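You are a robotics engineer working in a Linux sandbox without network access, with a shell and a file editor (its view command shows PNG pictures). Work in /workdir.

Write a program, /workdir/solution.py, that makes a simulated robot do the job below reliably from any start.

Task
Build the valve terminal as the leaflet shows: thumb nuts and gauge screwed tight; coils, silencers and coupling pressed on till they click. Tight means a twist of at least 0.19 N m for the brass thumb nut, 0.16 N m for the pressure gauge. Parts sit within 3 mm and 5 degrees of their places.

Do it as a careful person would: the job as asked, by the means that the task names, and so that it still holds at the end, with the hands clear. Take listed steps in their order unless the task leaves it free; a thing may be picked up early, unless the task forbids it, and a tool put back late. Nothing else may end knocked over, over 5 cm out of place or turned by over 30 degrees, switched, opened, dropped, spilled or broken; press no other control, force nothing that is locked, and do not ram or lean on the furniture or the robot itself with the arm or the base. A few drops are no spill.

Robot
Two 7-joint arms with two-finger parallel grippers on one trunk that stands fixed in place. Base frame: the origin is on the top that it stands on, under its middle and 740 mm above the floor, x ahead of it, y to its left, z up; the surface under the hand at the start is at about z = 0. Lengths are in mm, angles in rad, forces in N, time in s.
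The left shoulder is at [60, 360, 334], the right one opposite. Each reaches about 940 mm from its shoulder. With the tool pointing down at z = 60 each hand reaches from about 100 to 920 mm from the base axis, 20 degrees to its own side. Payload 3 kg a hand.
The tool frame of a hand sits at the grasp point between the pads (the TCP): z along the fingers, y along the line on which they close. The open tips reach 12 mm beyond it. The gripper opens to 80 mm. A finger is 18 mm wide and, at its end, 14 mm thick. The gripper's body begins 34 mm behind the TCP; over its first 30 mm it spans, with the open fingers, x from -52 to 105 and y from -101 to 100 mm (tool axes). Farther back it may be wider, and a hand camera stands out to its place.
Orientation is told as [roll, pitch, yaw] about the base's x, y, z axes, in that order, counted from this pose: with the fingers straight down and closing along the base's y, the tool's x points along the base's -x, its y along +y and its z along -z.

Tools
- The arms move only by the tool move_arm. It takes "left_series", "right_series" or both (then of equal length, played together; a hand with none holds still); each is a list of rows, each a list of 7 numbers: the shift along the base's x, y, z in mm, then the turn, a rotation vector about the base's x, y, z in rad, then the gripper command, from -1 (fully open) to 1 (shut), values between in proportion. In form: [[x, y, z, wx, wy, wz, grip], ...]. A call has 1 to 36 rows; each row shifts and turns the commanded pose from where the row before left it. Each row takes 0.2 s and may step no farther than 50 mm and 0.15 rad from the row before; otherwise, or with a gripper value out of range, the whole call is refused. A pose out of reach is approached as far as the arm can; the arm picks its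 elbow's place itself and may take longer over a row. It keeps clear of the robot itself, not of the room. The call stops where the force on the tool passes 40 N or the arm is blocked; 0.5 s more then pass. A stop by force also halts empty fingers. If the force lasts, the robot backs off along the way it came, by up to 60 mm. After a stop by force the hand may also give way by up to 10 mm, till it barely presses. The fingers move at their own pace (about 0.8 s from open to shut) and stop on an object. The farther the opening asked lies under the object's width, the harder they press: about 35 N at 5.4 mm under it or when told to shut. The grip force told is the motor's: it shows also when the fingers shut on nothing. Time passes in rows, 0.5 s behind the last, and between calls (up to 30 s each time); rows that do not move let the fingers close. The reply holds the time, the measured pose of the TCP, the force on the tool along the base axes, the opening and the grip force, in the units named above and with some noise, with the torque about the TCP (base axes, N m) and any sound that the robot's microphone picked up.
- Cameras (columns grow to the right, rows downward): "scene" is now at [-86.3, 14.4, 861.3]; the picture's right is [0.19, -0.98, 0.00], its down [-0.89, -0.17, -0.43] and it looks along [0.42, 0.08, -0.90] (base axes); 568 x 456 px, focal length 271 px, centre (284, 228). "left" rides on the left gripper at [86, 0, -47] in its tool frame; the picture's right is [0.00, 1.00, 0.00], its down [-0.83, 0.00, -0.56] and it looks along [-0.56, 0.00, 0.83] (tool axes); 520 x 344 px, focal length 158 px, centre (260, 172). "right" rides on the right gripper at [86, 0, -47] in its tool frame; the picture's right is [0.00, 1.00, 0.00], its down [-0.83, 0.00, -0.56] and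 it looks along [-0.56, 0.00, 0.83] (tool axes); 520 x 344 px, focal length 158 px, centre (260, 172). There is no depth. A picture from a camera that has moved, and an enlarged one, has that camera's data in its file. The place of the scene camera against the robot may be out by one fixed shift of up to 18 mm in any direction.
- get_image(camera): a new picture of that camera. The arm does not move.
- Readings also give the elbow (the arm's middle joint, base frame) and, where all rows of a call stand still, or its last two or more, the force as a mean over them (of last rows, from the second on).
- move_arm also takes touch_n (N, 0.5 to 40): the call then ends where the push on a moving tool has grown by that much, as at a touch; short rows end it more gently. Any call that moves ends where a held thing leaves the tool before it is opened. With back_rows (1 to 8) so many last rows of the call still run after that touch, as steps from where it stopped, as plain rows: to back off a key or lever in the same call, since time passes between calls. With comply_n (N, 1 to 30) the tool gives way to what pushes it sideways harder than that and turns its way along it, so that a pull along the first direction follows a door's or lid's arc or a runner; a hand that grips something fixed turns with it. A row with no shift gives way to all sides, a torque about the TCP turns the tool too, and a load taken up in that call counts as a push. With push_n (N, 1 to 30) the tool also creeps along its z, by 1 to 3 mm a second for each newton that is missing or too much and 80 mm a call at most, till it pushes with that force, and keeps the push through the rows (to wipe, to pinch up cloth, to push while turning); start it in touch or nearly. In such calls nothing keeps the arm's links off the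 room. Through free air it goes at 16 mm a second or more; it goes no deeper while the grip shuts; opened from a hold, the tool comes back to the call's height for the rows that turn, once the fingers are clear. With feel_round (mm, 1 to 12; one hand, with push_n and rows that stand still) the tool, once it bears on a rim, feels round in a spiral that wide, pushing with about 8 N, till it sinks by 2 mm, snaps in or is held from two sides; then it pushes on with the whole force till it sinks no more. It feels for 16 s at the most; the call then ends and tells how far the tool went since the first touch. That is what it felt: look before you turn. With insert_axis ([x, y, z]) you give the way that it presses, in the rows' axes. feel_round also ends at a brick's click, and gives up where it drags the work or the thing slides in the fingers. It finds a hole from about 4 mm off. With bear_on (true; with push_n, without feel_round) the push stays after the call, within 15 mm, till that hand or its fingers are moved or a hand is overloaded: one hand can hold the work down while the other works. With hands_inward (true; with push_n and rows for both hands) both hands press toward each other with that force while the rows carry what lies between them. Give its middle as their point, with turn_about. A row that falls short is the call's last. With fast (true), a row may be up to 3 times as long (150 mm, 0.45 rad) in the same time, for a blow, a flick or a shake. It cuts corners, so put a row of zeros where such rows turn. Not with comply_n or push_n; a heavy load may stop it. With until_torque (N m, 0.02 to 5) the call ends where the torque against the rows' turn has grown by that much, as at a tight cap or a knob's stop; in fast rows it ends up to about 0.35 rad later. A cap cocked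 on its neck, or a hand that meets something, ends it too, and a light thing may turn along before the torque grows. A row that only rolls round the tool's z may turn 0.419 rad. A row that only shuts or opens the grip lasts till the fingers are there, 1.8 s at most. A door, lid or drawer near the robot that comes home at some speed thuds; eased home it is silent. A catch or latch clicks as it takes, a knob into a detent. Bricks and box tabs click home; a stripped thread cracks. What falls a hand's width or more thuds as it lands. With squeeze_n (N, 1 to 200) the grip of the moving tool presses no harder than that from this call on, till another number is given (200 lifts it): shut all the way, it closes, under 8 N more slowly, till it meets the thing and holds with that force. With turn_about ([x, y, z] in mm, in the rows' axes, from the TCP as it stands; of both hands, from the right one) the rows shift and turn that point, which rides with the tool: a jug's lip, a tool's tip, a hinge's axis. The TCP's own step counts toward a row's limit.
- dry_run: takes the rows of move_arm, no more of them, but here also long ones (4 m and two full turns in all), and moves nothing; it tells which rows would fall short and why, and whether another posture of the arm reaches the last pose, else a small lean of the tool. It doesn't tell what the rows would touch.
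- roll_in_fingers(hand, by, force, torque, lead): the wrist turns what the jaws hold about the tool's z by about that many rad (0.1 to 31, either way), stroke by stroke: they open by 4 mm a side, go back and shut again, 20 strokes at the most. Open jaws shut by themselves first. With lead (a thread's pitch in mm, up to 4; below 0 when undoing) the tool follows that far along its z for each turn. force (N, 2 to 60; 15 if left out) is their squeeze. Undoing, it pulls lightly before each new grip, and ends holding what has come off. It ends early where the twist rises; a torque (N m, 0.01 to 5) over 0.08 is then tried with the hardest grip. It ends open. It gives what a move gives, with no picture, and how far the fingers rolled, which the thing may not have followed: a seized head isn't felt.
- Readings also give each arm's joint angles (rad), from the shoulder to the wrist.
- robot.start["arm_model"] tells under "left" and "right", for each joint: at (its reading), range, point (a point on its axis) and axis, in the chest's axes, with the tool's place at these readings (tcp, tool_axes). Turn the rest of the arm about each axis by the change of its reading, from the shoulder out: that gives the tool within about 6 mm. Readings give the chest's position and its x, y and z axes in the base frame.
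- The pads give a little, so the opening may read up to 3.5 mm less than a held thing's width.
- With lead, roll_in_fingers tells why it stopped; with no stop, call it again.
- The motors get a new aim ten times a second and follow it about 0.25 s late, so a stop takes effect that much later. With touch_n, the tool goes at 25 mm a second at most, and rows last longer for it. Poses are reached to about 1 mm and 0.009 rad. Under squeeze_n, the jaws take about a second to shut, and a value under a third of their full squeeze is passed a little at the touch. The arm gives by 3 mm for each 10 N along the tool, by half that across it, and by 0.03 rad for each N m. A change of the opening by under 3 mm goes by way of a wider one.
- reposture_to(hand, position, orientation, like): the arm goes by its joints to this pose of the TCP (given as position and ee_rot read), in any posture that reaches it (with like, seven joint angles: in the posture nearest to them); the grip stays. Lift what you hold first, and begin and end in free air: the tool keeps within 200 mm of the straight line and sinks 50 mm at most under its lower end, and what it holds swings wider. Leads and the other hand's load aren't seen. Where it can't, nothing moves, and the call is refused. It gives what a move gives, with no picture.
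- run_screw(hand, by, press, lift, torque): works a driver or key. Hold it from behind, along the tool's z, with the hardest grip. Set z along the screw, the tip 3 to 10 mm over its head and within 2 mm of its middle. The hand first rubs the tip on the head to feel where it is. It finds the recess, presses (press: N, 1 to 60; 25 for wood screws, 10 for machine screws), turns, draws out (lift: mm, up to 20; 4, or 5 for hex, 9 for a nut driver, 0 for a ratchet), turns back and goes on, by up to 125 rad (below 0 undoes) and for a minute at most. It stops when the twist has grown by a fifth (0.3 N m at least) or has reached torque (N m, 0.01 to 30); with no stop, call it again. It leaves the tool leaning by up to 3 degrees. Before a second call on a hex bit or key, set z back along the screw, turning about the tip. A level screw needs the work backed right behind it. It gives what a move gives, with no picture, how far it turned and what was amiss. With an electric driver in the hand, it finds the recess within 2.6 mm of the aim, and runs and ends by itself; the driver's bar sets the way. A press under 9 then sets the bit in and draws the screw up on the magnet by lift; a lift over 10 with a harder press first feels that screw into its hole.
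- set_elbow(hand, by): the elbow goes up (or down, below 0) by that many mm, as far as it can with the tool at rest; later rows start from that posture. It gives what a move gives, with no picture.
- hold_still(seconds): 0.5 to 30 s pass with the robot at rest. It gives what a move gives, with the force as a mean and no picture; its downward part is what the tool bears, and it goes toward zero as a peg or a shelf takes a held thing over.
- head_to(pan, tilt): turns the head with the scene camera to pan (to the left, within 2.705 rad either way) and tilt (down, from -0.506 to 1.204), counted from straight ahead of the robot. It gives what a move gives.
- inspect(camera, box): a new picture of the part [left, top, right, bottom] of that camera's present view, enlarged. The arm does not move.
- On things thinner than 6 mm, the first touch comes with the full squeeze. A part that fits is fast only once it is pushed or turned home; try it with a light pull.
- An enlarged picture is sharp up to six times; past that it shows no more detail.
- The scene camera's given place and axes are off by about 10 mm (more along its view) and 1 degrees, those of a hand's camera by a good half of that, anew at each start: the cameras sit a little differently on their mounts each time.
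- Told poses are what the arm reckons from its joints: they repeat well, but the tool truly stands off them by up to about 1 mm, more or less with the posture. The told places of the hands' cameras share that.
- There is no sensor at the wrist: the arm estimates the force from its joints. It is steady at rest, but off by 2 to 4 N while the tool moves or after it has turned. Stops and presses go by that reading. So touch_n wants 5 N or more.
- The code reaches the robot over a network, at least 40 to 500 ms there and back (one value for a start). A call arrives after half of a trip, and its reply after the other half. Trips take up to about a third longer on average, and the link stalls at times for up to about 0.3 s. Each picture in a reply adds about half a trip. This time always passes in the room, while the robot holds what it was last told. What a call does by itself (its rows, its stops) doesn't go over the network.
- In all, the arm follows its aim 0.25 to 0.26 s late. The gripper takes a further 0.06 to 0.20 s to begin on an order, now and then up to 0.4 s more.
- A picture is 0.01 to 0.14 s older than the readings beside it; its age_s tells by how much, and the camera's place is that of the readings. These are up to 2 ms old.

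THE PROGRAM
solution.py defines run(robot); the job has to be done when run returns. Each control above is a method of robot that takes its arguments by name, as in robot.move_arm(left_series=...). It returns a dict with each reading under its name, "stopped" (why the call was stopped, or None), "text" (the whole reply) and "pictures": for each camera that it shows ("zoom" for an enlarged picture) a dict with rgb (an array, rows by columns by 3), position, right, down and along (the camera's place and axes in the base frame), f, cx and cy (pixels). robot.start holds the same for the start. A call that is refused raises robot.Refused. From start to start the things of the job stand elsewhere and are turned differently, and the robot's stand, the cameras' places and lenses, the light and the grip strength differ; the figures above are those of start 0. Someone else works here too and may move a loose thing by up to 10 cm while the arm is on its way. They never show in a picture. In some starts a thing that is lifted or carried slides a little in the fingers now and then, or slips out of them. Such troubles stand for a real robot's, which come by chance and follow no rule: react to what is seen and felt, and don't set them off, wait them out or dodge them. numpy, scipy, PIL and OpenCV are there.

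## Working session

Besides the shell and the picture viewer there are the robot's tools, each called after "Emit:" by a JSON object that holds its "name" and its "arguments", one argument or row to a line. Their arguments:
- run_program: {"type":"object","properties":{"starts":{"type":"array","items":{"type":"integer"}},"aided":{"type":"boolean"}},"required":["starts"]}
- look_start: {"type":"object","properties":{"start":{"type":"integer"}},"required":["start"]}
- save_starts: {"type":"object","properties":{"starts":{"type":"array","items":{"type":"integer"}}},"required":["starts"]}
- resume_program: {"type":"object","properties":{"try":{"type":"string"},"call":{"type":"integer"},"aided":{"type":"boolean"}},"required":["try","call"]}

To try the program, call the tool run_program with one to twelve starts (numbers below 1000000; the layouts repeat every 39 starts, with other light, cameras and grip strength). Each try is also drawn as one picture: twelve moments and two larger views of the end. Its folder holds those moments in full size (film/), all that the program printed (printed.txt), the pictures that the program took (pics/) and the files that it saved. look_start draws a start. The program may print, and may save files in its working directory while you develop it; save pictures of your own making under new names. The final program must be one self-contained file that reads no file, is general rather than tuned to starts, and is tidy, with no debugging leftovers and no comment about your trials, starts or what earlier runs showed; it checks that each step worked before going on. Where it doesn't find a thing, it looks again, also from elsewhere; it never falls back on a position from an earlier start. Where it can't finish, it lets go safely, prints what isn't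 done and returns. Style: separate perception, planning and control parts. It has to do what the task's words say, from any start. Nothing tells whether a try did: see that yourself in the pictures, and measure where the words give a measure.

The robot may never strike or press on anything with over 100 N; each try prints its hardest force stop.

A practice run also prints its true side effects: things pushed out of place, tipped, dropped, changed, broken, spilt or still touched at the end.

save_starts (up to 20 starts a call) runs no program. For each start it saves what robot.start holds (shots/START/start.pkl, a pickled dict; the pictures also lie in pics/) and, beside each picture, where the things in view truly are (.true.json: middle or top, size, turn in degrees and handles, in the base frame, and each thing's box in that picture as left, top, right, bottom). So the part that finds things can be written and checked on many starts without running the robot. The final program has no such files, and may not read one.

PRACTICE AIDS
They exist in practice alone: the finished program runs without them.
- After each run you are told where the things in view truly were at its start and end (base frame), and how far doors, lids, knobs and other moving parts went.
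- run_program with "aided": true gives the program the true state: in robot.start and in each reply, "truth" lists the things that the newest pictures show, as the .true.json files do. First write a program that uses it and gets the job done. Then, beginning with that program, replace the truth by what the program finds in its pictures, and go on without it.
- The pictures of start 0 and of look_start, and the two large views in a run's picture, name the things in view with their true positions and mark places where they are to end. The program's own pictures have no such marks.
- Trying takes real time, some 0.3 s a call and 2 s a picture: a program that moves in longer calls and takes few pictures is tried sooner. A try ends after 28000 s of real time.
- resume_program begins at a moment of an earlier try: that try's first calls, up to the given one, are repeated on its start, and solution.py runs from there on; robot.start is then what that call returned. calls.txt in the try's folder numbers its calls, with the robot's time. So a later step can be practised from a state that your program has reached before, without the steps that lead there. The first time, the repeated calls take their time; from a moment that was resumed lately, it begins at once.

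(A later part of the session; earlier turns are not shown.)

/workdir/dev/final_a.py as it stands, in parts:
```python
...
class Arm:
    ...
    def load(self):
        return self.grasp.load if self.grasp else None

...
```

```bash
cd /workdir && cat src/b_things.py; ls runs | tail -12; ls dev | head -200 | tr '\n' ' '
```

```text
# ======================================================================================================================
# The things of the job
# ======================================================================================================================

class Kind:
    """A sort of thing. Its origin is the middle of its underside, and its length lies along x.

    period: the least turn about z after which it looks the same; 0 if it is round.
    rests:  the ways in which it can lie on a level surface, as rotation vectors; the first is the usual one.
    """

    def __init__(self, name, solids, period, rests=((0, 0, 0),), spacing=5.0):
        self.name, self.solids, self.period = name, solids, period
        self.colours = np.array([solid.colour for solid in solids] + [ANY])
        self.points = np.vstack([surface(solid, spacing) for solid in solids if solid.half.min() > 0.1])
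        low, high = self.points.min(0), self.points.max(0)
        self.middle, self.size = (low + high) / 2, high - low
        self.corners = self.middle + CORNERS * self.size / 2
        turns = [pose(turn=turn) for turn in rests]
        self.rests = [raised(turn, -carried(turn, self.points)[:, 2].min()) for turn in turns]


class Part(Kind):
    """A sort of part, and how it is handled.

    widths:   its width between the pads, for each of its axes along which they may close.
    zone:     the stretch of its height on which the pads hold.
    holds:    places of the grasp point (off its middle, over its underside) in a grasp from above, the best first.
    entry:    how far above its seat it meets the pins, studs or port that it goes on.
    clicks:   whether it is pressed on till it clicks.
    thread:   how far it is screwed down; 0 if it has no thread.
    """

    def __init__(self, name, solids, period, rests, widths, zone, holds, entry, clicks=False, thread=0):
        super().__init__(name, solids, period, ((0, 0, 0), *rests))
        self.widths, self.zone, self.holds = widths, zone, holds
        self.entry, self.clicks, self.thread = entry, clicks, thread


class Thing:
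    """A thing of some kind at some pose; match tells how well it agreed with a picture, from 0 to 1."""

    def __init__(self, kind, frame, match=1.0):
        self.kind, self.pose, self.match = kind, frame, match
        self.middle = carried(frame, kind.middle)

    def points(self):
        return carried(self.pose, self.kind.points)

    def tilt(self):
        return angle_between(self.pose[:3, 2], (0, 0, 1))

    def settled(self):
        """The thing as it comes to rest on the table."""
        excess = min((self.tilt() - Thing(self.kind, rest).tilt() for rest in self.kind.rests), key=abs)
        frame = moved(self.pose, turn=excess * unit(np.cross(self.pose[:3, 2], (0, 0, 1))), about=self.middle)
        return Thing(self.kind, raised(frame, -carried(frame, self.kind.points)[:, 2].min()))


def distance(points, things):
    """The least distance between some points and some things."""
    return min((gaps(thing.kind.solids, carried(inv(thing.pose), np.atleast_2d(points))).min() for thing in things),
               default=np.inf)


LYING, ON_LEFT, ON_RIGHT, UPSIDE_DOWN = (0, PI / 2, 0), (PI / 2, 0, 0), (-PI / 2, 0, 0), (0, PI, 0)

PLATE = Part("seal plate",
             [box((-28, 28), (-12, 12), (0, 4), GREEN)]
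             + [disc(radius, 4, ANY, (x, 0)) for x, radius in ((-17, 4), (-8, 2.5), (0, 2.5), (8, 2.5), (17, 4))],
             PI, (), widths={0: 56, 1: 24}, zone=(0, 4), holds=((0, 9.5), (0, 13.2)), entry=12)
VALVE = Part("solenoid valve",
             [box((-28, 28), (-12, 12), (0, 28)), box((-28.03, -27.97), (-9, 9), (5, 23), DARK)]
             + [box((-23, 23), (y - 0.03, y + 0.03), (6.7, 22.5), BLUE) for y in (-12, 12)]
             + [box((-14, 14), (y - 0.06, y + 0.06), (9.6, 19.5), ANY) for y in (-12, 12)]
             + bevelled(4.3, (28, 51), YELLOW, 1.3, (14, 0)),
             2 * PI, (ON_LEFT, ON_RIGHT), widths={0: 56, 1: 24}, zone=(0, 28), holds=((0, 22), (0, 30)), entry=8)
BLOCK = Part("blanking block",
             [box((-28, 28), (-12, 12), (0, 28), RED)] + [disc(4, 0, ANY, (x, 0)) for x in (-17, 17)],
             PI, (ON_LEFT, UPSIDE_DOWN), widths={0: 56, 1: 24}, zone=(0, 28), holds=((0, 22), (0, 30)), entry=8)
BAR = Part("clamp bar",
           [box((-120, 120), (-8, 8), (0, 8), BLUE)] + [disc(4, 8, ANY, (x, 0)) for x in (-108, 108)],
           PI, (), widths={1: 16}, zone=(0, 8), holds=[(x, 13.5) for x in (28, 60, -28, 95, -60, -95)], entry=20)
NUT = Part("thumb nut",
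           [cylinder(7, (0, 5), YELLOW), *bevelled(12.35, (5, 15), YELLOW, 0.6), disc(3.2, 15, ANY), disc(3.2, 0, ANY)],
           0, (UPSIDE_DOWN, LYING), widths={1: 24.5}, zone=(5, 15), holds=((0, 15.5),), entry=12, thread=6)
COIL = Part("valve coil",
            bevelled(12.3, (0, 22), DARK, 0.8) + bevelled(8, (22, 26.3), YELLOW, 0.7),
            0, (LYING, UPSIDE_DOWN), widths={1: 24.6}, zone=(0, 22), holds=((0, 18), (0, 23)), entry=23, clicks=True)
GAUGE = Part("pressure gauge",
             [cylinder(4.7, (0, 18), YELLOW), *bevelled(18, (18, 33), DARK, 1), disc(16, 33, PALE)],
             0, ((0, 0.93, 0), LYING, UPSIDE_DOWN), widths={1: 36}, zone=(18, 33), holds=((0, 36),), entry=7, thread=3)
COUPLING = Part("hose coupling",
                [cylinder(4.7, (0, 12)), cylinder(8.5, (12, 28), DARK), cylinder(7, (28, 31.5), BLUE),
                 cylinder(8.5, (31.5, 34), BLUE), disc(4, 34, ANY)],
                0, (LYING, UPSIDE_DOWN), widths={1: 17}, zone=(12, 34), holds=((0, 28), (0, 33)), entry=12, clicks=True)
SILENCER = Part("silencer",
                [cylinder(4.7, (0, 12), DARK), cylinder(9, (12, 17), DARK), *bevelled(8, (17, 45), PALE, 1)],
                0, (LYING,), widths={1: 16}, zone=(21, 45), holds=((0, 41),), entry=12, clicks=True)
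PARTS = (PLATE, VALVE, BLOCK, BAR, NUT, COIL, GAUGE, COUPLING, SILENCER)
# The parts that look much the same upside down, each with a model whose edges all show only then.
UNDERSIDES = {NUT: Kind("hub of a nut", NUT.solids[:1], 0), BLOCK: BLOCK}

WORK_AREA = box((-400, 380), (-560, 555), (0, 60))  # in the manifold's frame
STATIONS, STUDS, PORTS, MANIFOLD_TOP, RAIL_TOP = (66, 22, -22, -66), (108, -108), (90, 30, -30, -90), 28, 10
MANIFOLD = Kind("manifold",
                [box((-92, 36), (-124, 124), (0, 28))]
                + [box((x - 9, x + 9), (-140, 140), (0, 5)) for x in (-78, 20)]
                + [cylinder(3, (28, 40), at=(x, y)) for x in (-17, 17) for y in STATIONS]
                + [cylinder(3, (28, 80), at=(-16, y)) for y in STUDS]
                + [disc(3, 28, DARK, (x, y)) for x in (-8, 0, 8) for y in STATIONS]
                + [disc(6, 28, ANY, (-68, y)) for y in PORTS], 2 * PI, spacing=7)

# Things that are not part of the terminal: they are told from the parts and kept clear of.
HOLDER = Kind("holder", [box((-100, 100), (-18, 18), (0, 15), DARK)], PI, spacing=7)
CAP = Kind("cylinder cap", [cylinder(20, (0, 14), BLUE), disc(5, 14, ANY)], 0)
RAIL = Kind("rail under a plate", [box((-14, 14), (-38, 38), (0, RAIL_TOP))], PI)
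SURROUNDINGS = Kind("wall and boards of the neighbouring benches",
                    [box((420, 421), (-900, 900), (0, 600)), box((170, 420), (545, 1100), (0, 275)),
                     box((170, 420), (-1200, -650), (0, 275))], 2 * PI, spacing=20)
UNSEEN = Kind("whatever may stand on the benches", [box((250, 900), (-1200, 1200), (0, 280))], 2 * PI, spacing=20)
CLUTTER = Kind("unknown thing", [cylinder(9, (0, 25), ANY)], 0)
LEAFLET = Kind("leaflet",
               [box((0, 297), (-212, 212), (-25, 0), ANY), box((50, 59.5), (-154.5, -51.5), (-0.03, 0.03), BLUE)]
               + [box(xs, ys, (-0.03, 0.03), RED) for xs, ys in (((59.5, 78.5), (-121.5, -108.5)),
                                                                 ((66, 73), (79, 89)), ((51, 60), (83, 95)))]
               + [disc(6.7, 0, YELLOW, (54.5, y)) for y in (-45, -161)]
               + [disc(4.6, 0, YELLOW, at) for at in ((60, 55), (81.5, 141), (70.5, -68), (70.5, -91), (70.5, -138.5))],
               2 * PI, ((0, -1.082, 0),), spacing=14)

# The leaflet's steps in their order: each part and its seat in the manifold's frame.
Step = namedtuple("Step", "number part seat")
STEPS = [Step(number, *step) for number, step in enumerate(
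    [(PLATE, pose((0, y, 28))) for y in STATIONS]
    + [(part, pose((0, y, 32))) for part, y in zip((VALVE, VALVE, BLOCK, VALVE), STATIONS)]
    + [(BAR, pose((-16, 0, 60), (0, 0, PI / 2)))]
    + [(NUT, pose((-16, y, 68))) for y in STUDS]
    + [(COIL, pose((14, STATIONS[k], 60))) for k in (0, 1, 3)]
    + [(GAUGE, pose((-68, PORTS[2], 21))), (COUPLING, pose((-68, PORTS[1], 16)))]
    + [(SILENCER, pose((-68, PORTS[k], 16))) for k in (0, 3)])]
TIGHT = {NUT: 0.19, GAUGE: 0.16}
GIVE = {NUT: 0.5, GAUGE: 0.06}  # how far a part may have to be screwed on after it has met its seat
THREAD_PITCH = 1.0

# The gripper in its tool frame.
TIP = 12.0
HAND_BODY = [box((-23, 23), (-101, 101), (-100, -34)), box((-52, 0), (-16, 16), (-100, -45)),
             box((0, 85), (-17, 17), (-90, -62)), box((66, 94), (-13.5, 13.5), (-71, -46.5)),
             box((85, 110), (-13.5, 13.5), (-90, -62)), cylinder(48, (-260, -100))]
HAND_POINTS = np.vstack([surface(solid, 25) for solid in HAND_BODY])


def fingers(opening):
    inner = opening / 2
    return [box((-width, width), (side * inner, side * (inner + thickness)), zs)
            for side in (-1, 1) for width, thickness, zs in ((9, 14, (-8, TIP)), (10, 20, (-20, -8)),
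                                                             (11, 27, (-36, -20)))]


def finger_corners(opening):
    return np.vstack([solid.middle + CORNERS * solid.half for solid in fingers(opening)])


OPEN_FINGERS = finger_corners(80)
GRIPPER_POINTS = np.vstack([surface(solid, 35) for solid in HAND_BODY[:-1]] + [finger_corners(40)[1::2]])
046_start27
046_start99
047_start29
047_start30
047_start31
047_start32
047_start33
047_start34
047_start35
047_start36
047_start37
047_start38
balls.py benches cal0r.npy e1.py e90.py e91.py e92.py e93.py e94.py e95.py e96.py ed.py final_a.py foot.py g.py g35.png k.py kin0.py last.png last2.png lay.py lint.py m.png m1.png m2.png mont.py o.txt ov.py ov0.png ov12.png ov18.png ov6.png p1.py p10.py p11.py p12.py p13.py p14.py p15.py p2.py p3.py p4.py p5.py p6.py p7.py p8.py p9.py pics.py probes.pkl r.sh s.sh scr.py src_042 src_045 src_046 sum.sh t1.py t10.py t11.py t12.py t13.py t14.py t15.py t2.py t20.py t21.py t22.py t3.py t30.py t31.py t32.py t33.py t34.py t35.py t36.py t37.py t38.py t39.py t4.py t40.py t41.py t42.py t43.py t44.py t45.py t46.py t47.py t48.py t49.py t5.py t50.py t51.py t52.py t53.py t54.py t55.py t56.py t57.py t58.py t59.py t6.py t60.py t61.py t62.py t63.py t64.py t65.py t66.py t67.py t68.py t69.py t7.py t70.py t71.py t72.py t73.py t8.py t80.py t81.py t82.py t83.py t84.py t85.py t86.py t87.py t9.py t90.py t91.py t92.py t93.py t94.py t95.py u.py v.py x1.py x10.py x11.py x12.json x12.py x2.py x3.py x4.py x5.py x6.py x7.py x8.py x9.py xlib.py 
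```

```bash
cd /workdir && python - <<'E'
import json,glob
for s in (35,74,113):
    seen={}
    for f in glob.glob(f'shots/{s}/pics/*.true.json'):
        d=json.load(open(f))
        L=d if isinstance(d,list) else d.get('things',d)
        for t in L:
            n=t['name']
            if any(k in n for k in ('bar','gauge')):
                seen[n]={k:v for k,v in t.items() if k not in('box','name')}
    print(s,seen)
E
ls runs/047_start35 runs/047_start35/pics | head -30; ls runs/047_start35/pics | wc -l; cat runs/047_start35/printed.txt; cat dev/t95.py | head -60; cat dev/ed.py; cat build.py
```

```text
35 {'clamp bar': {'centre': [399.0, -481.0, 4.0], 'size': [240.0, 16.0, 8.0], 'yaw': -81.0, 'tilt': 0, 'foot_top_z': [0.0, 8.0]}, 'pressure gauge': {'centre': [395.0, -492.0, 25.0], 'size': [36.0, 36.0, 33.0], 'yaw': 140.0, 'tilt': 0, 'foot_top_z': [8.0, 41.0]}}
74 {'clamp bar': {'centre': [399.0, -481.0, 4.0], 'size': [240.0, 16.0, 8.0], 'yaw': -81.0, 'tilt': 0, 'foot_top_z': [0.0, 8.0]}, 'pressure gauge': {'centre': [395.0, -492.0, 25.0], 'size': [36.0, 36.0, 33.0], 'yaw': 140.0, 'tilt': 0, 'foot_top_z': [8.0, 41.0]}}
113 {'clamp bar': {'centre': [399.0, -481.0, 4.0], 'size': [240.0, 16.0, 8.0], 'yaw': -81.0, 'tilt': 0, 'foot_top_z': [0.0, 8.0]}, 'pressure gauge': {'centre': [395.0, -492.0, 25.0], 'size': [36.0, 36.0, 33.0], 'yaw': 140.0, 'tilt': 0, 'foot_top_z': [8.0, 41.0]}}
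runs/047_start35:
calls.txt
film
film.png
pics
printed.txt
solution.py

runs/047_start35/pics:
000_left.json
000_left.png
000_right.json
000_right.png
000_scene.json
000_scene.png
017_scene.json
017_scene.png
018_zoom.json
018_zoom.png
019_zoom.json
019_zoom.png
020_zoom.json
020_zoom.png
021_zoom.json
021_zoom.png
022_zoom.json
022_zoom.png
023_zoom.json
023_zoom.png
032_zoom.json
428
trying again: the left arm was stopped: stopped in row 1 (left hand): the held thing left the tool; the commanded pose is now the measured one
trying again: the left arm was stopped: stopped in row 3 (left hand): the force on the tool changed by as much as was asked; the commanded pose now lies on the row's line, as far along as the tool got
giving up: no pressure gauge was found that the hands can take
not done: put on the pressure gauge
not done: tighten the pressure gauge
not done: put on the hose coupling
not done: put on the silencer
not done: put on the silencer
import glob,cv2,json,numpy as np
d='/workdir/runs/047_start35'; fs=sorted(glob.glob(d+'/pics/*.png'),key=lambda p:int(p.split('/')[-1].split('_')[0]))
def sel(P,dist):
    out=[]
    for f in fs:
        j=json.load(open(f[:-3]+'json'))
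        v=np.array(P)-j['position']; z=v@j['along']; u=j['cx']+j['f']*(v@j['right'])/z; w=j['cy']+j['f']*(v@j['down'])/z
        if z>0 and 30<u<490 and 20<w<324 and (np.linalg.norm(v)<dist or j['f']>900): out.append(f)
    return out
a=sel((395,-492,25),330); b=sel((356,-209,78),260)
print([f.split('/')[-1][:3] for f in a]); print([f.split('/')[-1][:3] for f in b])
def sub(f,a,b,n=1):
    f='/workdir/'+f if '/' in f else '/workdir/src/'+f
    s=open(f).read(); assert s.count(a)>=1,(f,a); open(f,'w').write(s.replace(a,b) if n==0 else s.replace(a,b,n))
def cut(f,a,b,new):
    "replace from a up to (not including) b"
    f='/workdir/'+f if '/' in f else '/workdir/src/'+f
    s=open(f).read(); i=s.index(a); j=s.index(b,i+1) if b else len(s); open(f,'w').write(s[:i]+new+s[j:])
A,B,C,D,E,F='a_geometry.py','b_things.py','c_perception.py','d_planning.py','e_control.py','f_job.py'
"""build.py final | dev [run call] [experiment file]"""
import sys,glob
s=''.join(open(f).read().rstrip('\n')+'\n\n\n' for f in sorted(glob.glob('/workdir/src/[a-f]_*.py'))).rstrip('\n')+'\n'
a=sys.argv[1:]
if a[0]=='dev':
    s+=open('/workdir/dev/foot.py').read()+f'RESUME={(a[1],int(a[2])) if len(a)>2 else None}\n'
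    if a[-1].endswith('.py'): s+=open(a[-1]).read()
compile(s,'solution.py','exec')
open('/workdir/solution.py','w').write(s); print(len(s.splitlines()),'lines')
```

```bash
cd /workdir && sed -n 1,148p src/c_perception.py; sed -n '/^class Camera/,/^class Arm/p' src/e_control.py
```

```text
# ======================================================================================================================
# Perception
# ======================================================================================================================

def colour_shares(colours):
    """How far each colour (1 = the table's grey) is pale, dark, yellow, green, red and blue, on a new first axis."""
    hsv = cv2.cvtColor(colours.reshape(-1, 1, 3).astype(np.float32), cv2.COLOR_RGB2HSV)
    hue, saturation, value = hsv.reshape(-1, 3).T
    vivid = ramp(saturation, 0.25, 0.42) * ramp(saturation * value, 0.07, 0.15)
    dark = (1 - vivid) * (1 - ramp(value, 0.38, 0.6))
    hues = [vivid * ((hue - low) % 360 < width) for low, width in ((22, 58), (80, 100), (290, 92), (180, 110))]
    return np.stack([1 - vivid - dark, dark, *hues]).reshape(6, *colours.shape[:-1])


def table_grey(colours):
    """The colour that the table has in the present light: the middle one of those that are bright and greyest."""
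    bright = colours[colours.min(1) > 45]
    if len(bright) < 100:
        return np.full(3, 150, np.float32)
    greyness = bright.min(1) / bright.max(1)
    return np.median(bright[greyness > min(np.quantile(greyness, 0.7) - 0.1, 0.72)], axis=0)


def camera_pose(picture):
    """Where a picture says that it was taken from: x to its right, y down, z along the view."""
    frame = pose(picture["position"])
    axes = np.array([picture["right"], picture["down"], picture["along"]], float).T
    frame[:3, :3] = Rotation.from_matrix(axes).as_matrix()
    return frame


class View:
    """A picture with its camera. Screens, (solids, pose) each, are the parts of the robot that stand in the way."""

    def __init__(self, picture, correction, screens):
        self.told = camera_pose(picture)
        self.pose = self.told @ correction
        self.focal, self.centre = picture["f"], np.array([picture["cx"], picture["cy"]]) - 0.5
        rgb = cv2.GaussianBlur(np.asarray(picture["rgb"], np.float32), (0, 0), 0.6)
        coarse = rgb[2::4, 2::4]
        pixels = np.indices(coarse.shape[:2])[::-1].reshape(2, -1).T * 4 + 2
        targets = carried(self.pose, np.c_[pixels - self.centre, np.full(len(pixels), self.focal)])
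        free = np.ones(len(pixels), bool)
        for solids, frame in screens:
            free &= cast(solids, carried(inv(frame), self.pose[:3, 3]), carried(inv(frame), targets))[1] < 0
        free = cv2.erode(free.reshape(coarse.shape[:2]).astype(np.uint8), np.ones((3, 3), np.uint8))
        self.layers = np.dstack([rgb / table_grey(coarse[free > 0]),
                                 cv2.resize(free, rgb.shape[1::-1], interpolation=cv2.INTER_NEAREST)])

    def sample(self, points):
        """The colours at a grid of points in the room, and whether the picture shows each."""
        local = carried(inv(self.pose), points)
        pixels = self.centre + self.focal * local[..., :2] / np.maximum(local[..., 2:], 1e-3)
        values = cv2.remap(self.layers, np.clip(pixels, -9, 9999).astype(np.float32), None, cv2.INTER_LINEAR)
        return values[..., :3], values[..., 3] > 0.99


# Edges of a model that were looked for in a picture: the points (in the model's frame), the normals of the planes
# through the eye in which the picture has them, their weights (0 where none was found), and a pixel's size there.
Edges = namedtuple("Edges", "points normals weights grain")


def expected_edges(kind, eye, grain):
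    """The points of a model at which the eye should see a change of colour, the way along and the way across the
    edge at each, and the colours on both sides."""
    lines = [outline(solid, eye) for solid in kind.solids]
    points, ways = (np.vstack(column) for column in zip(*lines))
    on_box = np.concatenate([np.full(len(line[0]), not solid.round) for solid, line in zip(kind.solids, lines)])
    across = unit(np.cross(points - eye, ways))
    offsets = np.array([-2 * grain, -0.08, 0, 0.08, 2 * grain])
    reach, met = cast(kind.solids, eye, (points + offsets[:, None, None] * across).reshape(-1, 3))
    reach, met = reach.reshape(5, -1), met.reshape(5, -1)
    colours = kind.colours[met]
    keep = ((1 - reach[2]) * norm(points - eye, axis=1) < 0.4) & (colours[0] == colours[1]) & (colours[3] == colours[4])
    keep &= (colours[1] != colours[3]) | on_box
    return points[keep], ways[keep], across[keep], colours[1, keep], colours[3, keep]


def hidden(points, eye, things):
    """Which of the points lie behind one of the things."""
    behind = np.zeros(len(points), bool)
    for thing in things:
        back = inv(thing.pose)
        behind |= cast(thing.kind.solids, carried(back, eye), carried(back, points))[0] < 0.99
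    return behind


def find_edges(view, kind, frame, reach, others=()):
    """Looks for the edges of a model within some reach of where its pose puts them. Other things may hide some."""
    eye = carried(inv(frame), view.pose[:3, 3])
    grain = max(carried(inv(view.pose) @ frame, kind.middle)[2], 40) / view.focal
    points, ways, across, before, behind = expected_edges(kind, eye, min(grain, 0.6))
    step = max(0.7 * grain, reach / 14)
    count = int(max(reach / step, 3)) + 5
    offsets = np.arange(-count, count + 1) * step
    lines = points[:, None] + offsets[:, None] * across[:, None]
    samples = [view.sample(carried(frame, lines + aside * ways[:, None])) for aside in (-0.4, 0, 0.4)]
    colours, shown = np.mean([sample[0] for sample in samples], 0), samples[1][1]
    if kind is MANIFOLD:  # its metal glares, and so do the dots on it
        colours /= np.maximum(colours.max((1, 2), keepdims=True), 1)

    def likeness(wanted, other):
        shares = np.concatenate([colour_shares(colours), np.ones((1, *shown.shape))])
        rows = np.arange(len(points))
        unlike = np.where(((wanted == ANY) & (other != PALE))[:, None], 1 - 0.6 * shares[other, rows], 1)
        return shares[wanted, rows] * unlike * shown

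    slope = norm(colours[:, 5:-1] + colours[:, 4:-2] - colours[:, 2:-4] - colours[:, 1:-5], axis=2) / 2
    left, middle, right = slope[:, :-2], slope[:, 1:-1], slope[:, 2:]
    contrast = middle / (colours[:, 4:-4].max(2) + 0.2)
    fitting = likeness(before, behind)[:, 1:-7] * likeness(behind, before)[:, 7:-1]
    merit = fitting * np.sqrt(np.minimum(contrast, 1)) * (1 - 0.5 * np.abs(offsets[4:-4]) / offsets[-5])
    merit *= (middle >= left) & (middle > right) & (contrast > 0.07) & (fitting > 0.15)
    best = (np.arange(len(points)), merit.argmax(1))
    peak = (left[best] - right[best]) / np.minimum(2 * (left[best] - 2 * middle[best] + right[best]), -1e-6)
    found = points + (offsets[4:-4][best[1]] + np.clip(peak, -0.5, 0.5) * step)[:, None] * across
    faint = (before == behind) | (np.isin(before, (PALE, ANY)) & np.isin(behind, (PALE, ANY)))
    weights = (merit[best] > 0) * np.where(faint, 0.4, 1.0)
    keep = shown[:, count - 3:count + 4].all(1) & ~hidden(carried(frame, points), view.pose[:3, 3], others)
    return Edges(points[keep], unit(np.cross(found - eye, ways))[keep] @ frame[:3, :3].T, weights[keep], grain)


def fit_pose(views, thing, leeway, others=(), axes=np.eye(3), reach=4.0, pivot=None):
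    """Refines the pose of a thing until its edges lie on those of the pictures.

    leeway: how far it may be off, as three shifts and three turns along the given axes.
    pivot:  the point in its own frame about which it may be turned, if that is not its middle.
    """
    kind, frame, leeway = thing.kind, thing.pose, np.array(leeway, float)
    change, pivot = np.zeros(6), kind.middle if pivot is None else pivot
    for search in (reach, reach, reach / 2, 1.2, 0.8):
        edges = [find_edges(view, kind, frame, search, others) for view in views]
        points, normals, weights = (np.concatenate([each[k] for each in edges]) for k in range(3))
        if np.count_nonzero(weights) < 10:
            return Thing(kind, thing.pose, 0.0)
        eyes = np.concatenate([each.normals @ view.pose[:3, 3] for each, view in zip(edges, views)])
        tolerance = max(0.35, max(each.grain for each in edges))
        for scale in np.geomspace(max(search, tolerance), max(search / 4, 0.6 * tolerance), 5):
            placed = carried(frame, points)
            misses = np.sum(normals * placed, 1) - eyes
            slopes = np.c_[normals @ axes, np.cross(placed - carried(frame, pivot), normals) @ axes]
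            trust = weights / (1 + (misses / scale) ** 2) ** 2 / tolerance ** 2
            change -= np.linalg.solve(slopes.T * trust @ slopes + np.diag(leeway ** -2),
                                      slopes.T * trust @ misses + change / leeway ** 2)
            frame = moved(thing.pose, axes @ change[:3], axes @ change[3:], carried(thing.pose, pivot))
    return Thing(kind, frame, np.mean((weights > 0) * (1 - ramp(np.abs(misses), tolerance, 2 * tolerance))))


class Camera:
    """One of the robot's cameras. Its correction leads from the pose that it tells to its true one."""

    def __init__(self, robot, name):
        picture = robot.start["pictures"][name]
        self.robot, self.name, self.correction = robot, name, np.eye(4)
        self.focal, self.centre = picture["f"], np.array([picture["cx"], picture["cy"]])
        self.size = np.array(np.shape(picture["rgb"])[1::-1])

    def views(self, told, points, zoom, screens):
        """Pictures, enlarged about so many times or more, that together show the points."""
        local = carried(inv(told @ self.correction), points)
        pixels = np.clip(self.centre + self.focal * local[:, :2] / np.maximum(local[:, 2:], 1), 0, self.size)
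        low, span = pixels.min(0), np.ptp(pixels, axis=0)
        counts = np.maximum(np.ceil(span * zoom / self.size), 1).astype(int)
        half = self.size * np.clip(np.max((span / counts + 4) / self.size), 1 / 6, 1) / 2
        views = []
        for index in np.ndindex(*counts):
            middle = np.clip(low + (np.array(index) + 0.5) * span / counts, half, self.size - half)
            reply = self.robot.inspect(camera=self.name, box=[round(x) for x in (*(middle - half), *(middle + half))])
            views.append(View(reply["pictures"]["zoom"], self.correction, screens))
        return views


class Arm:
```

```bash
cd /workdir && python dev/t95.py; grep -n "def look" -A12 src/e_control.py; cat dev/foot.py; sed -n 1,30p runs/047_start35/calls.txt | cut -c1-150; ls runs/047_start35/pics/*.png | sed 's/.*\///' | head -50 | tr '\n' ' '; cat runs/047_start35/pics/032_zoom.json; grep -n "ON_LEVEL =" src/*.py
```

```text
['022', '089', '308', '310', '402', '407', '724', '757', '782', '805']
['032', '035', '039', '043', '046', '060', '063', '067', '071', '074', '145', '154', '170', '178', '222', '245', '250', '267', '274', '291', '296', '319', '324', '328', '542', '548', '560', '578', '738', '745']
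58:    def look(self, points, zoom=1.0):
59-        screens = [(fingers(self.opening) + HAND_BODY[:1], self.tool)]
60-        return self.camera.views(self.tool @ self.mount, points, zoom, screens)
61-
62-    def rows(self, tools, openings=()):
63-        """The rows that lead through the poses, rounded as the robot does, but so that the errors don't add up."""
64-        totals = np.cumsum([np.concatenate(difference(a, b)) for a, b in zip([self.aim, *tools], tools)], 0)
65-        steps = np.diff(np.c_[totals[:, :3].round(1), totals[:, 3:].round(3)], axis=0, prepend=0)
66-        return np.c_[steps, 1 - np.r_[openings, [self.asked] * (len(tools) - len(openings))] / 40].tolist()
67-
68-    def play(self, tools, openings=(), **options):
69-        """One call of move_arm. Its rows count from the aim, the pose that was last commanded."""
70-        reply = self.read(self.robot.move_arm(**{self.side + "_series": self.rows(tools, openings)}, **options))

# ---- dev footer ----
import sys as _sys, time as _time, pickle as _pickle, traceback as _tb, os as _os
np.set_printoptions(precision=3, suppress=True, linewidth=200)
def _d(t):
    if t is None: return 'None'
    return f'{t.kind.name.split()[-1]}({t.pose[0,3]:.1f},{t.pose[1,3]:.1f},{t.pose[2,3]:.1f} y{np.degrees(bearing(t.pose[:3,0])):.1f} t{np.degrees(t.tilt()):.1f} m{t.match:.2f})'
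def _t(T):
    return 'None' if T is None else f'[{T[0,3]:.1f},{T[1,3]:.1f},{T[2,3]:.1f} h{np.degrees(wrapped(heading_of(T))):.0f} l{-np.degrees(np.arctan2(T[2,0],-T[2,2])):.0f}]'
class _Proxy:
    def __init__(s, r, n=0): s._r, s.n, s.start, s.Refused, s.t, s.truth = r, n, r.start, r.Refused, 0, None
    limit, h = 1e9, 'right'
    def __getattr__(s, name):
        if name.startswith('_'): raise AttributeError(name)
        f = getattr(s._r, name)
        def g(**k):
            s.n += 1
            opts = {a: (len(b) if a.endswith('series') else np.round(b, 2).tolist() if isinstance(b, (list, float)) else b) for a, b in k.items() if a != 'insert_axis'}
            try: r = f(**k)
            except s.Refused as e:
                print(f'  #{s.n} {name} {opts} REFUSED {e}', flush=True); s.n -= 1; raise
            s.t = r.get('time_s', s.t)
            if s.t > s.limit: raise SystemError('dev limit')
            if r.get('truth'): s.truth = r['truth']
            h = s.h = k.get('hand') or ('left' if 'left_series' in k else 'right' if 'right_series' in k else s.h)
            if name == 'dry_run': print(f'  #{s.n} dry', 'ok' if 'every row' in r['text'] else r['text'][:330].replace('\n', ' '), flush=True)
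            elif h + '_position' in r and name != 'head_to':
                extra = [l for l in r['text'].split('\n') if not l.startswith(('left_', 'right_', 'chest', 'head pan', 'time_s', 'left joints', 'right joints', 'stops so'))]
                print(f'  #{s.n} t{s.t:.0f}', '' if name == 'move_arm' else name, str(opts).replace("'", '').replace('_series', ''), r[h + '_position'], r[h + '_ee_rot'], 'F', r[h + '_force'], 'T', r[h + '_wrist_torque'][2], 'o', r[h + '_opening'], 'q', np.round(r[h + '_joint angles'], 1).tolist() if name != 'move_arm' or len(k[h + '_series']) > 8 else '', *extra, flush=True)
            else: print(f'  #{s.n} {name}', *opts.values(), flush=True)
            return r
        return g
def _wrap(owner, name, show):
    f = owner[name] if isinstance(owner, dict) else getattr(owner, name)
    def g(*a, **k):
        t = _time.process_time(); r = f(*a, **k); t = _time.process_time() - t
        if not (name in ('plan', 'drag') and not a[-2 if name == 'plan' else -1]): print(f'{name}:', show(r, *a), f'cpu{t:.1f}' if t > .5 else '', flush=True); return r
    owner.__setitem__(name, g) if isinstance(owner, dict) else setattr(owner, name, g)
_wrap(Bench, 'take_stock', lambda r, *a: _dump('stock', *a) + ' '.join(_d(t) for t in r))
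_wrap(Planner, 'plan', lambda r, s, step, things, *a: f'{step.part.name} of {len(things)}: ' + (f'{r.side} cost {r.cost:.1f} {_d(r.thing)} {_t(r.pick.tool)} w{r.grasp.width} o{r.pick.opening} c{r.pick.cost:.1f}' if r else 'None'))
def _true(kind, p):
    T = [t for t in (_R[0].truth or []) if 'centre' in t and kind.name.split()[-1] in t['name']]
    if not T: return ''
    t = min(T, key=lambda t: norm(np.array(t['centre']) - p))
    return f"TRUE-est {np.round(np.array(t['centre']) - p, 1)} y{t['yaw']} t{t['tilt']}"
_wrap(globals(), 'fit_load', lambda r, v, t, l: _dump('load', v, t, l) + f'{_d(l)} -> {_d(r)} ' + _true(l.kind, carried(t, r.middle)))
_wrap(globals(), 'calibrate', lambda r, v, *a: f'{np.r_[difference(np.eye(4), r[0])]} {r[1][:2,3]} {bearing(r[1][:3,0]):.4f} agree {r[2]:.2f}/{len(v)}')
_wrap(globals(), 'find_manifold', lambda r, *a: _d(r))
_wrap(globals(), 'find_leaflet', lambda r, *a: _d(r))
_wrap(globals(), 'fit_seated', lambda r, v, t, o: _dump('seated', v, t, o) + f'{_d(t)} -> {_d(r)} ' + _true(t.kind, t.middle))
_wrap(globals(), 'fit_resting', lambda r, v, t, o: _dump('resting', v, t, o) + f'{_d(t)} -> {_d(r)} ' + _true(t.kind, r.middle))
_wrap(Planner, 'drag', lambda r, *a: f'{r.side} {_t(r.pick.tool)} {r.drag}' if r else 'None')
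_wrap(Planner, 'stroke', lambda r, *a: f'{r.side} {_t(r.tool)} o{r.opening} a{r.angle:.1f} c{r.cost:.1f}' if r else 'None')
_fit = fit_pose
def fit_pose(*a, **k):
    r = _fit(*a, **k); who = _sys._getframe(1).f_code.co_name
    if who not in ('best_fit', '<listcomp>', 'fit_load', 'fit_seated', 'fit_resting'): print(f'fit[{who}]: {_d(a[1])} -> {_d(r)}', _dump(who, a, k, r), _true(r.kind, r.middle), flush=True)
    return r
class _Pickler(_pickle.Pickler):
    def persistent_id(s, o):
        if isinstance(o, _Proxy): return 'robot'
        if isinstance(o, (Kind, type)):
            for n, v in globals().items():
                if v is o: return n
    def reducer_override(s, o):
        return (View, o._args) if isinstance(o, View) else NotImplemented
_vi = View.__init__
def _v(s, *a): _vi(s, *a); s._args = a
View.__init__ = _v
_R, LIMIT = [None], 520
def _dump(name, *a):
    if not _R[0]: return ''
    with open(f'd_{_R[0].n}_{name}.pkl', 'wb') as f: _Pickler(f).dump(a)
    return ''
def _restore(path, robot):
    class U(_pickle.Unpickler):
        def persistent_load(s, n): return robot if n == 'robot' else globals()[n]
    return U(open(path, 'rb')).load()
_persist = Job.persist
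def _p(s, action, *a):
    if not s.bench or action.__name__ == '<lambda>': return _persist(s, action, *a)
    print(f'== {action.__name__} {len(s.bench.seated)} {a[0].part.name if a and isinstance(a[0], Step) else ""} call {s.robot.n} t{s.robot.t:.0f}', flush=True)
    with open(f'state_{s.robot.n}.pkl', 'wb') as f: _Pickler(f).dump(s.__dict__)
    s.robot.limit = s.robot.t + LIMIT if s.robot.t else 1e9
    return _persist(s, action, *a)
Job.persist = _p
_run = run
def run(robot):
    out = _sys.stdout; _sys.stdout = open('out.txt', 'w'); t = _time.time()
    robot = _R[0] = _Proxy(robot, RESUME[1] if RESUME else 0); robot.t = robot.start.get('time_s', 0)
    if RESUME:
        def init(s, r):
            s.__dict__.update(_restore(f'/workdir/runs/{RESUME[0]}/state_{RESUME[1]}.pkl', r))
        Job.__init__, Job.prepare = init, lambda s: True
    try: (globals().get('experiment') or _run)(robot)
    except Exception: print(_tb.format_exc()); print(_tb.format_exc()[-600:], file=out)
    print(f'END t{robot.t:.0f} real {_time.time() - t:.0f} cpu {_time.process_time():.0f}', flush=True)
    _sys.stdout = out
1 1.4 s move_arm
2 2.5 s move_arm
3 5.0 s reposture_to
4 7.5 s reposture_to
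5 10.5 s reposture_to
6 11.8 s move_arm
7 14.4 s move_arm
8 17.1 s reposture_to
9 19.6 s reposture_to
10 22.1 s reposture_to
11 24.6 s reposture_to
12 26.5 s head_to
13 26.9 s get_image
14 27.6 s inspect
15 28.3 s inspect
16 29.0 s inspect
17 29.8 s inspect
18 30.5 s inspect
19 31.2 s inspect
20 35.9 s reposture_to
21 38.3 s reposture_to
22 40.7 s reposture_to
23 43.1 s reposture_to
24 43.5 s dry_run
25 44.7 s move_arm
26 45.1 s inspect
27 45.9 s dry_run
28 47.8 s move_arm
29 48.3 s inspect
30 49.0 s dry_run
000_left.png 000_right.png 000_scene.png 017_scene.png 018_zoom.png 019_zoom.png 020_zoom.png 021_zoom.png 022_zoom.png 023_zoom.png 032_zoom.png 035_zoom.png 039_zoom.png 043_zoom.png 046_zoom.png 060_zoom.png 063_zoom.png 067_zoom.png 071_zoom.png 074_zoom.png 084_scene.png 085_zoom.png 086_zoom.png 087_zoom.png 088_zoom.png 089_zoom.png 090_zoom.png 099_zoom.png 101_zoom.png 114_zoom.png 127_zoom.png 130_zoom.png 133_zoom.png 145_zoom.png 154_zoom.png 158_zoom.png 160_zoom.png 170_zoom.png 178_zoom.png 183_zoom.png 186_zoom.png 198_zoom.png 206_zoom.png 210_zoom.png 212_zoom.png 222_zoom.png 227_zoom.png 230_zoom.png 233_zoom.png 245_zoom.png {"position": [250.1, -147.5, 257.2], "right": [-0.2002, 0.9798, -0.0007], "down": [0.8112, 0.1663, 0.5605], "along": [0.5493, 0.1116, -0.8281], "f": 327.4, "cx": 370.8, "cy": 333.6, "age_s": 0.1}src/c_perception.py:413:ON_LEVEL = (5, 5, 0.1, 0.002, 0.002, 0.2)  # the leeway of a thing that rests on a known level
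```

```bash
cd /workdir && sed -n 279,520p src/d_planning.py
```

```text
        return min(clearance, spare / 2 + 3) if spare > 1.5 else -1.0

    def is_free(self, tools, opening, load, margin=8.0):
        return all(self.near(tool[:3, 3], 330, 60).clearance(tool, opening, load) > margin for tool in tools)

    def heights(self):
        return KDTree(self.points[self.points[:, 2] > CLEAR_HEIGHT])

    def leeway(self, arm, postures):
        """The least distance of an arm's links from the tall things, counted up to 15 mm."""
        balls = np.vstack([arm.balls(joints)[0] for joints in postures])
        return min((self.heights.query(balls[:, :3], distance_upper_bound=75)[0] - balls[:, 3]).min(), 15)


def extent(load):
    """Points all over the open hand and its load, in the tool's frame."""
    return np.vstack([HAND_POINTS, OPEN_FINGERS] + ([load.points()] if load else []))


def droop(load):
    """How far the end of a long load may come to hang down in the fingers."""
    return 0.22 * max(norm(carried(load.pose, load.kind.corners), axis=1).max() - 70, 0) if load else 0


def lowest(tool, load):
    return carried(tool, extent(load))[:, 2].min() - droop(load)


def lifted(tool, load=None, height=CLEAR_HEIGHT):
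    """The pose straight above at which the hand and its load hang no lower than a height."""
    return raised(tool, max(height - lowest(tool, load), 0))


def through(start, tools, step=45.0):
    """Closely spaced poses on the straight ways from the start through some poses."""
    return [each for a, b in zip([start, *tools], tools) for each in between(a, b, step)]


def route(arm, start, goal, turn, bulge=0.0, rise=0.0, turning=(0, 1)):
    """Poses that swing round the arm's column from start to goal while the tool turns about the vertical.

    The way bulges outward and rises by so much in its middle; the tool turns during the given share of it.
    """
    (first, begin), (last, end) = arm.polar(start), arm.polar(goal)
    leaning = difference(start, moved(goal, turn=(0, 0, -turn)))[1]
    length = np.hypot((end - begin) * max(first, last), last - first) + abs(goal[2, 3] - start[2, 3])
    count = int(max((length + 3 * abs(bulge) + 3 * rise) / 45,
                    (abs(turn) + norm(leaning)) / 0.14 / (turning[1] - turning[0]))) + 1
    tools = []
    for share in np.arange(1, count + 1) / count:
        hump, turned = min(3 * share, 1, 3 - 3 * share), ramp(share, *turning)
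        tool = spin(turn * turned) @ pose(turn=leaning * turned) @ start
        tool[:3, 3] = arm.place(first + (last - first) * share + bulge * hump, begin + (end - begin) * share,
                                start[2, 3] + (goal[2, 3] - start[2, 3]) * share + rise * hump)
        tools.append(tool)
    return tools


def routes(arm, joints, start, goal, then, room, opening, load):
    """Free ways to the goal that the arm can follow from its posture, each with the way on through what comes then."""
    shortest, tolerable = wrapped(heading_of(goal) - heading_of(start)), arm.strain(goal) + 2
    leeway = room.leeway(arm, [joints]) - 3
    for turn in (shortest, shortest - np.copysign(2 * PI, shortest)):
        ways = (route(arm, start, goal, turn, bulge, rise, turning)
                for rise in (0, 130) for bulge in (0, -70, 70, -150, 150) for turning in TURNINGS)
        for tools in itertools.islice((way for way in ways if room.is_free(way[:-1], opening, load)), 4):
            traced = arm.trace(joints, tools, load, then)
            if not traced or awkwardness(traced.postures[len(tools) - 1]) >= tolerable:
                continue
            leaned = [each for tool, each in zip(tools[:-1], traced.tools) if each is not tool]
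            if room.is_free(leaned, opening, load, 4) and room.leeway(arm, traced.postures) > leeway:
                yield traced.tools[:len(tools)], traced.tools[len(tools):]


def steps(start, end, size):
    """Even steps from one posture to another, in which no joint turns farther than the size."""
    return list(np.linspace(start, end, int(np.abs(end - start).max() / size) + 2)[1:])


def tautened(arm, way, joined):
    """A way through postures, bent at random wherever a load is then carried lower, straighter or less long."""
    line = np.linspace(*(arm.frames(joints)[1][6] for joints in (way[0], way[-1])), 20)

    def hazard(postures):
        places = [arm.frames(joints)[1][6] for a, b in zip(postures, postures[1:]) for joints in ((a + b) / 2, b)]
        times = np.repeat(0.2 + np.abs(np.diff(postures, axis=0)).max(1), 2)
        return times @ (1 + (cdist(places, line).min(1) / 80) ** 2)

    for _ in range(300):
        first, last = sorted(RANDOM.choice(len(way), 2, replace=False))
        piece = way[first:last + 1]
        middle = RANDOM.dirichlet(np.ones(len(piece))) @ piece + RANDOM.normal(0, RANDOM.uniform(0, 0.25), 7)
        other = steps(piece[0], np.clip(middle, JOINT_LOW + 0.12, JOINT_HIGH - 0.12), 1.0) * (RANDOM.random() > 0.1)
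        other = [piece[0], *other, *steps((other or piece[:1])[-1], piece[-1], 1.0)]
        if hazard(other) < hazard(piece) - 0.3 and all(map(joined, other, other[1:])):
            way = way[:first] + other + way[last + 1:]
    return way


def joint_route(arm, start, end, room, opening, load):
    """Postures through which the joints can go evenly from one posture to another. None if no free way is found.

    Branches are grown at random from both ends until two of them can be joined.
    """
    ends = [arm.chain(joints)[0] for joints in (start, end)]
    floor = min(70, *(lowest(tool, load) - 1 for tool in ends))
    margin = np.clip(min(room.clearance(tool, opening, load) for tool in ends) - 2, 0, 12)
    least = min(10, *(arm.elbow_room(joints) - 1 for joints in (start, end)))
    reach, tall = max(560, *(arm.polar(tool)[0] + 30 for tool in ends)), room.near(arm.shoulder, 1000, 100)
    leeway = room.leeway(arm, (start, end)) - 3

    def is_free(joints):
        tool, (_, _, shoulder, elbow, wrist, _, _), _ = arm.chain(joints)
        if (lowest(tool, load) < floor or arm.polar(tool)[0] > reach or tool[2, 3] > 650
                or min(elbow[2], wrist[2]) < 150):
            return False
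        solids, frame = rod(shoulder, elbow, 70)
        return (gaps(solids, carried(inv(frame) @ tool, extent(load))).min() > 0
                and arm.elbow_room(joints) > least
                and room.near(tool[:3, 3], 330, floor - 15).clearance(tool, opening, load) > margin
                and tall.gap(*rod(elbow, wrist, 70)) > 0 and room.leeway(arm, [joints]) > leeway)

    def joined(a, b):
        postures = steps(a, b, 0.06 if floor == 70 else 0.015)
        return all(map(is_free, postures[::-5] + postures))

    def nearest(tree, joints):
        return min(tree, key=lambda branch: norm(branch[-1] - joints))

    trees = [[start]], [[end]]
    for attempt in range(400):
        target = RANDOM.uniform(JOINT_LOW + 0.15, JOINT_HIGH - 0.15) if attempt else start
        branch = nearest(trees[attempt % 2], target)
        tip = branch[-1] + unit(target - branch[-1]) * RANDOM.uniform(0.2, 1)
        if joined(branch[-1], tip):
            trees[attempt % 2].append(branch + [tip])
            first, second = (nearest(tree, tip) for tree in trees)
            if joined(first[-1], second[-1]):
                way, rest = [start], first[1:] + second[::-1]
                while rest:
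                    skip = next(k for k in reversed(range(len(rest))) if k == 0 or joined(way[-1], rest[k]))
                    way, rest = way + steps(way[-1], rest[skip], 1.0), rest[skip + 1:]
                return (tautened(arm, way, joined) if load else way)[1:]
    return None


def drawn_in(arm, tool, radius):
    """The tool shifted toward the arm's column till it is within a radius of it."""
    present, azimuth = arm.polar(tool)
    return moved(tool, min(radius - present, 0) * level(azimuth))


# A way to hold a thing: the tool's pose, the width that the fingers have to span and the one that they close to, the
# thing in the tool's frame, and its cost.
Grasp = namedtuple("Grasp", "tool span width load cost")
# A pose of the tool at which it takes or leaves a thing, the opening of the fingers there, and the cost of both.
Visit = namedtuple("Visit", "cost tool opening")


def as_held(thing, tool):
    """The thing in the tool's frame. A round thing's own turn tells nothing, so it is laid square to the tool."""
    frame = inv(tool) @ thing.pose
    if thing.kind.period == 0:
        frame = frame @ spin(bearing(frame[0 if abs(frame[1, 2]) > 0.7 else 1, :2]) - PI / 2)
    return Thing(thing.kind, frame, thing.match)


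def squared(load):
    """The load as the closing pads leave it: midway between them, and square to them."""
    across = max((sign * load.pose[:3, axis] for axis in range(3) for sign in (-1, 1)), key=lambda way: way[1])
    frame = moved(load.pose, turn=np.cross(across, (0, 1, 0)), about=(0, 0, 0))
    return Thing(load.kind, moved(frame, (0, -carried(frame, load.kind.middle)[1], 0)), load.match)


def skew(load):
    """The angle by which the tool leans against the axis of its load."""
    return angle_between(load.pose[:3, 2], (0, 0, -1))


def pinches(thing):
    """Where the pads can close on a thing: on which point, along which bearing, and to which width."""
    part = thing.kind
    core, axis = carried(thing.pose, (0, 0, np.mean(part.zone))), thing.pose[:3, 2]
    if part.period:
        return [(core, bearing(thing.pose[:3, k]), width) for k, width in part.widths.items()
                if abs(thing.pose[2, k]) < 0.5]
    if abs(axis[2]) > 0.99:
        return [(core, way, part.widths[1]) for way in np.arange(12) * PI / 12]
    by_its_ends = [(thing.middle, bearing(axis), part.size[2])] if abs(axis[2]) < 0.15 else []
    return [(core, bearing(axis) + PI / 2, part.widths[1])] + by_its_ends


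def grasps(thing, leans=(0,), dodges=((0, 0),)):
    """Ways to take a thing with the tool leaning by the given angles. The pads close level, or nearly so.

    A dodge is a twist, with which the pads close askew to long sides and turn them square, and a shift off the middle.
    """
    part, upright = thing.kind, thing.tilt() < 0.3
    floor = max(thing.points()[:, 2].min(), 0)
    top = carried(thing.pose, [(0, 0, z) for z in part.zone])[:, 2].max() + (8 if part.period and not upright else 0)
    rolls = (0,) if upright or part.period else (0, 0.2, -0.2)
    for (core, way, width), side, lean, roll in itertools.product(pinches(thing), (-1, 1), leans, rolls):
        tool = moved(tool_pose(core, way + side * PI / 2, lean), turn=roll * thing.pose[:3, 2])
        if upright and lean == 0:
            tools = [(1.2 * rank, moved(tool, carried(thing.pose, (0, 0, hold)) - core) @ pose((along, 0, 0)))
                     for rank, (along, hold) in enumerate(part.holds)]
        else:
            tool = moved(tool, -(3 if lean < 0.8 else 6) * tool[:3, 2])
            tip = carried(tool, finger_corners(width + 10))[:, 2].min()
            least = max(floor + 1.2 - tip, 2.5 - carried(tool, HAND_POINTS)[:, 2].min(), 0)
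            tools = [(max(tip + lift + 7 - top, 0) + (lift - least) / 3, raised(tool, lift))
                     for lift in (least, least + 6) if tip + lift < top - 2.5 - (lift - least)]
        long_sides = part.period and width < 30
        for (cost, tool), (twist, shift) in itertools.product(tools, dodges):
            tool = moved(tool, shift * (3 if long_sides else np.cos(lean)) * level(heading_of(tool)))
            if (long_sides or not twist) and gaps(HAND_BODY, carried(inv(tool), thing.points())).min() > 3:
                cost += 30 * abs(lean) / np.ptp(part.zone) + 20 * abs(roll) + 12 * abs(twist) + abs(shift)
                span = (width + 18 * abs(np.sin(twist))) / np.cos(twist)
                yield Grasp(moved(tool, turn=(0, 0, twist)), span, width, as_held(thing, tool), cost)


def roomiest_grasps(room, thing):
    """The grasps of a round thing on its end that leave the hand the most room, with the tool leaning either way."""
    part = thing.kind
    if part.period or abs(thing.pose[2, 2]) < 0.99:
        return
    width, axis = part.widths[1], carried(thing.pose, [(0, 0, z) for z in np.arange(*part.zone)[3:-2]])

    def placed(heading, lean, shift, height):
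        return tool_pose(thing.middle * (1, 1, 0) + shift * level(heading) + (0, 0, height), heading, lean)

    def want_of_room(numbers):
        tool = placed(*numbers)
        hand = carried(tool, np.vstack([HAND_POINTS, finger_corners(width + 8)]))
        off_pads = gaps([box((-9, 9), (-40, 40), (-8, TIP))], carried(inv(tool), axis)).min()
        return -min(trunk_gap(hand), room.gap(HAND_BODY + fingers(width + 8), tool), 1.5 * hand[:, 2].min(),
                    gaps(HAND_BODY, carried(inv(tool), thing.points())).min(), 4 - off_pads)

    for leans, shifts in (((-0.8, -0.2), (-15, 0)), ((0.6, 1.05), (0, 15))):
        bounds = (-4, 4), leans, shifts, (12, part.size[2] + 12)
        best = differential_evolution(want_of_room, bounds, maxiter=45, recombination=0.9, seed=RANDOM, polish=False).x
```

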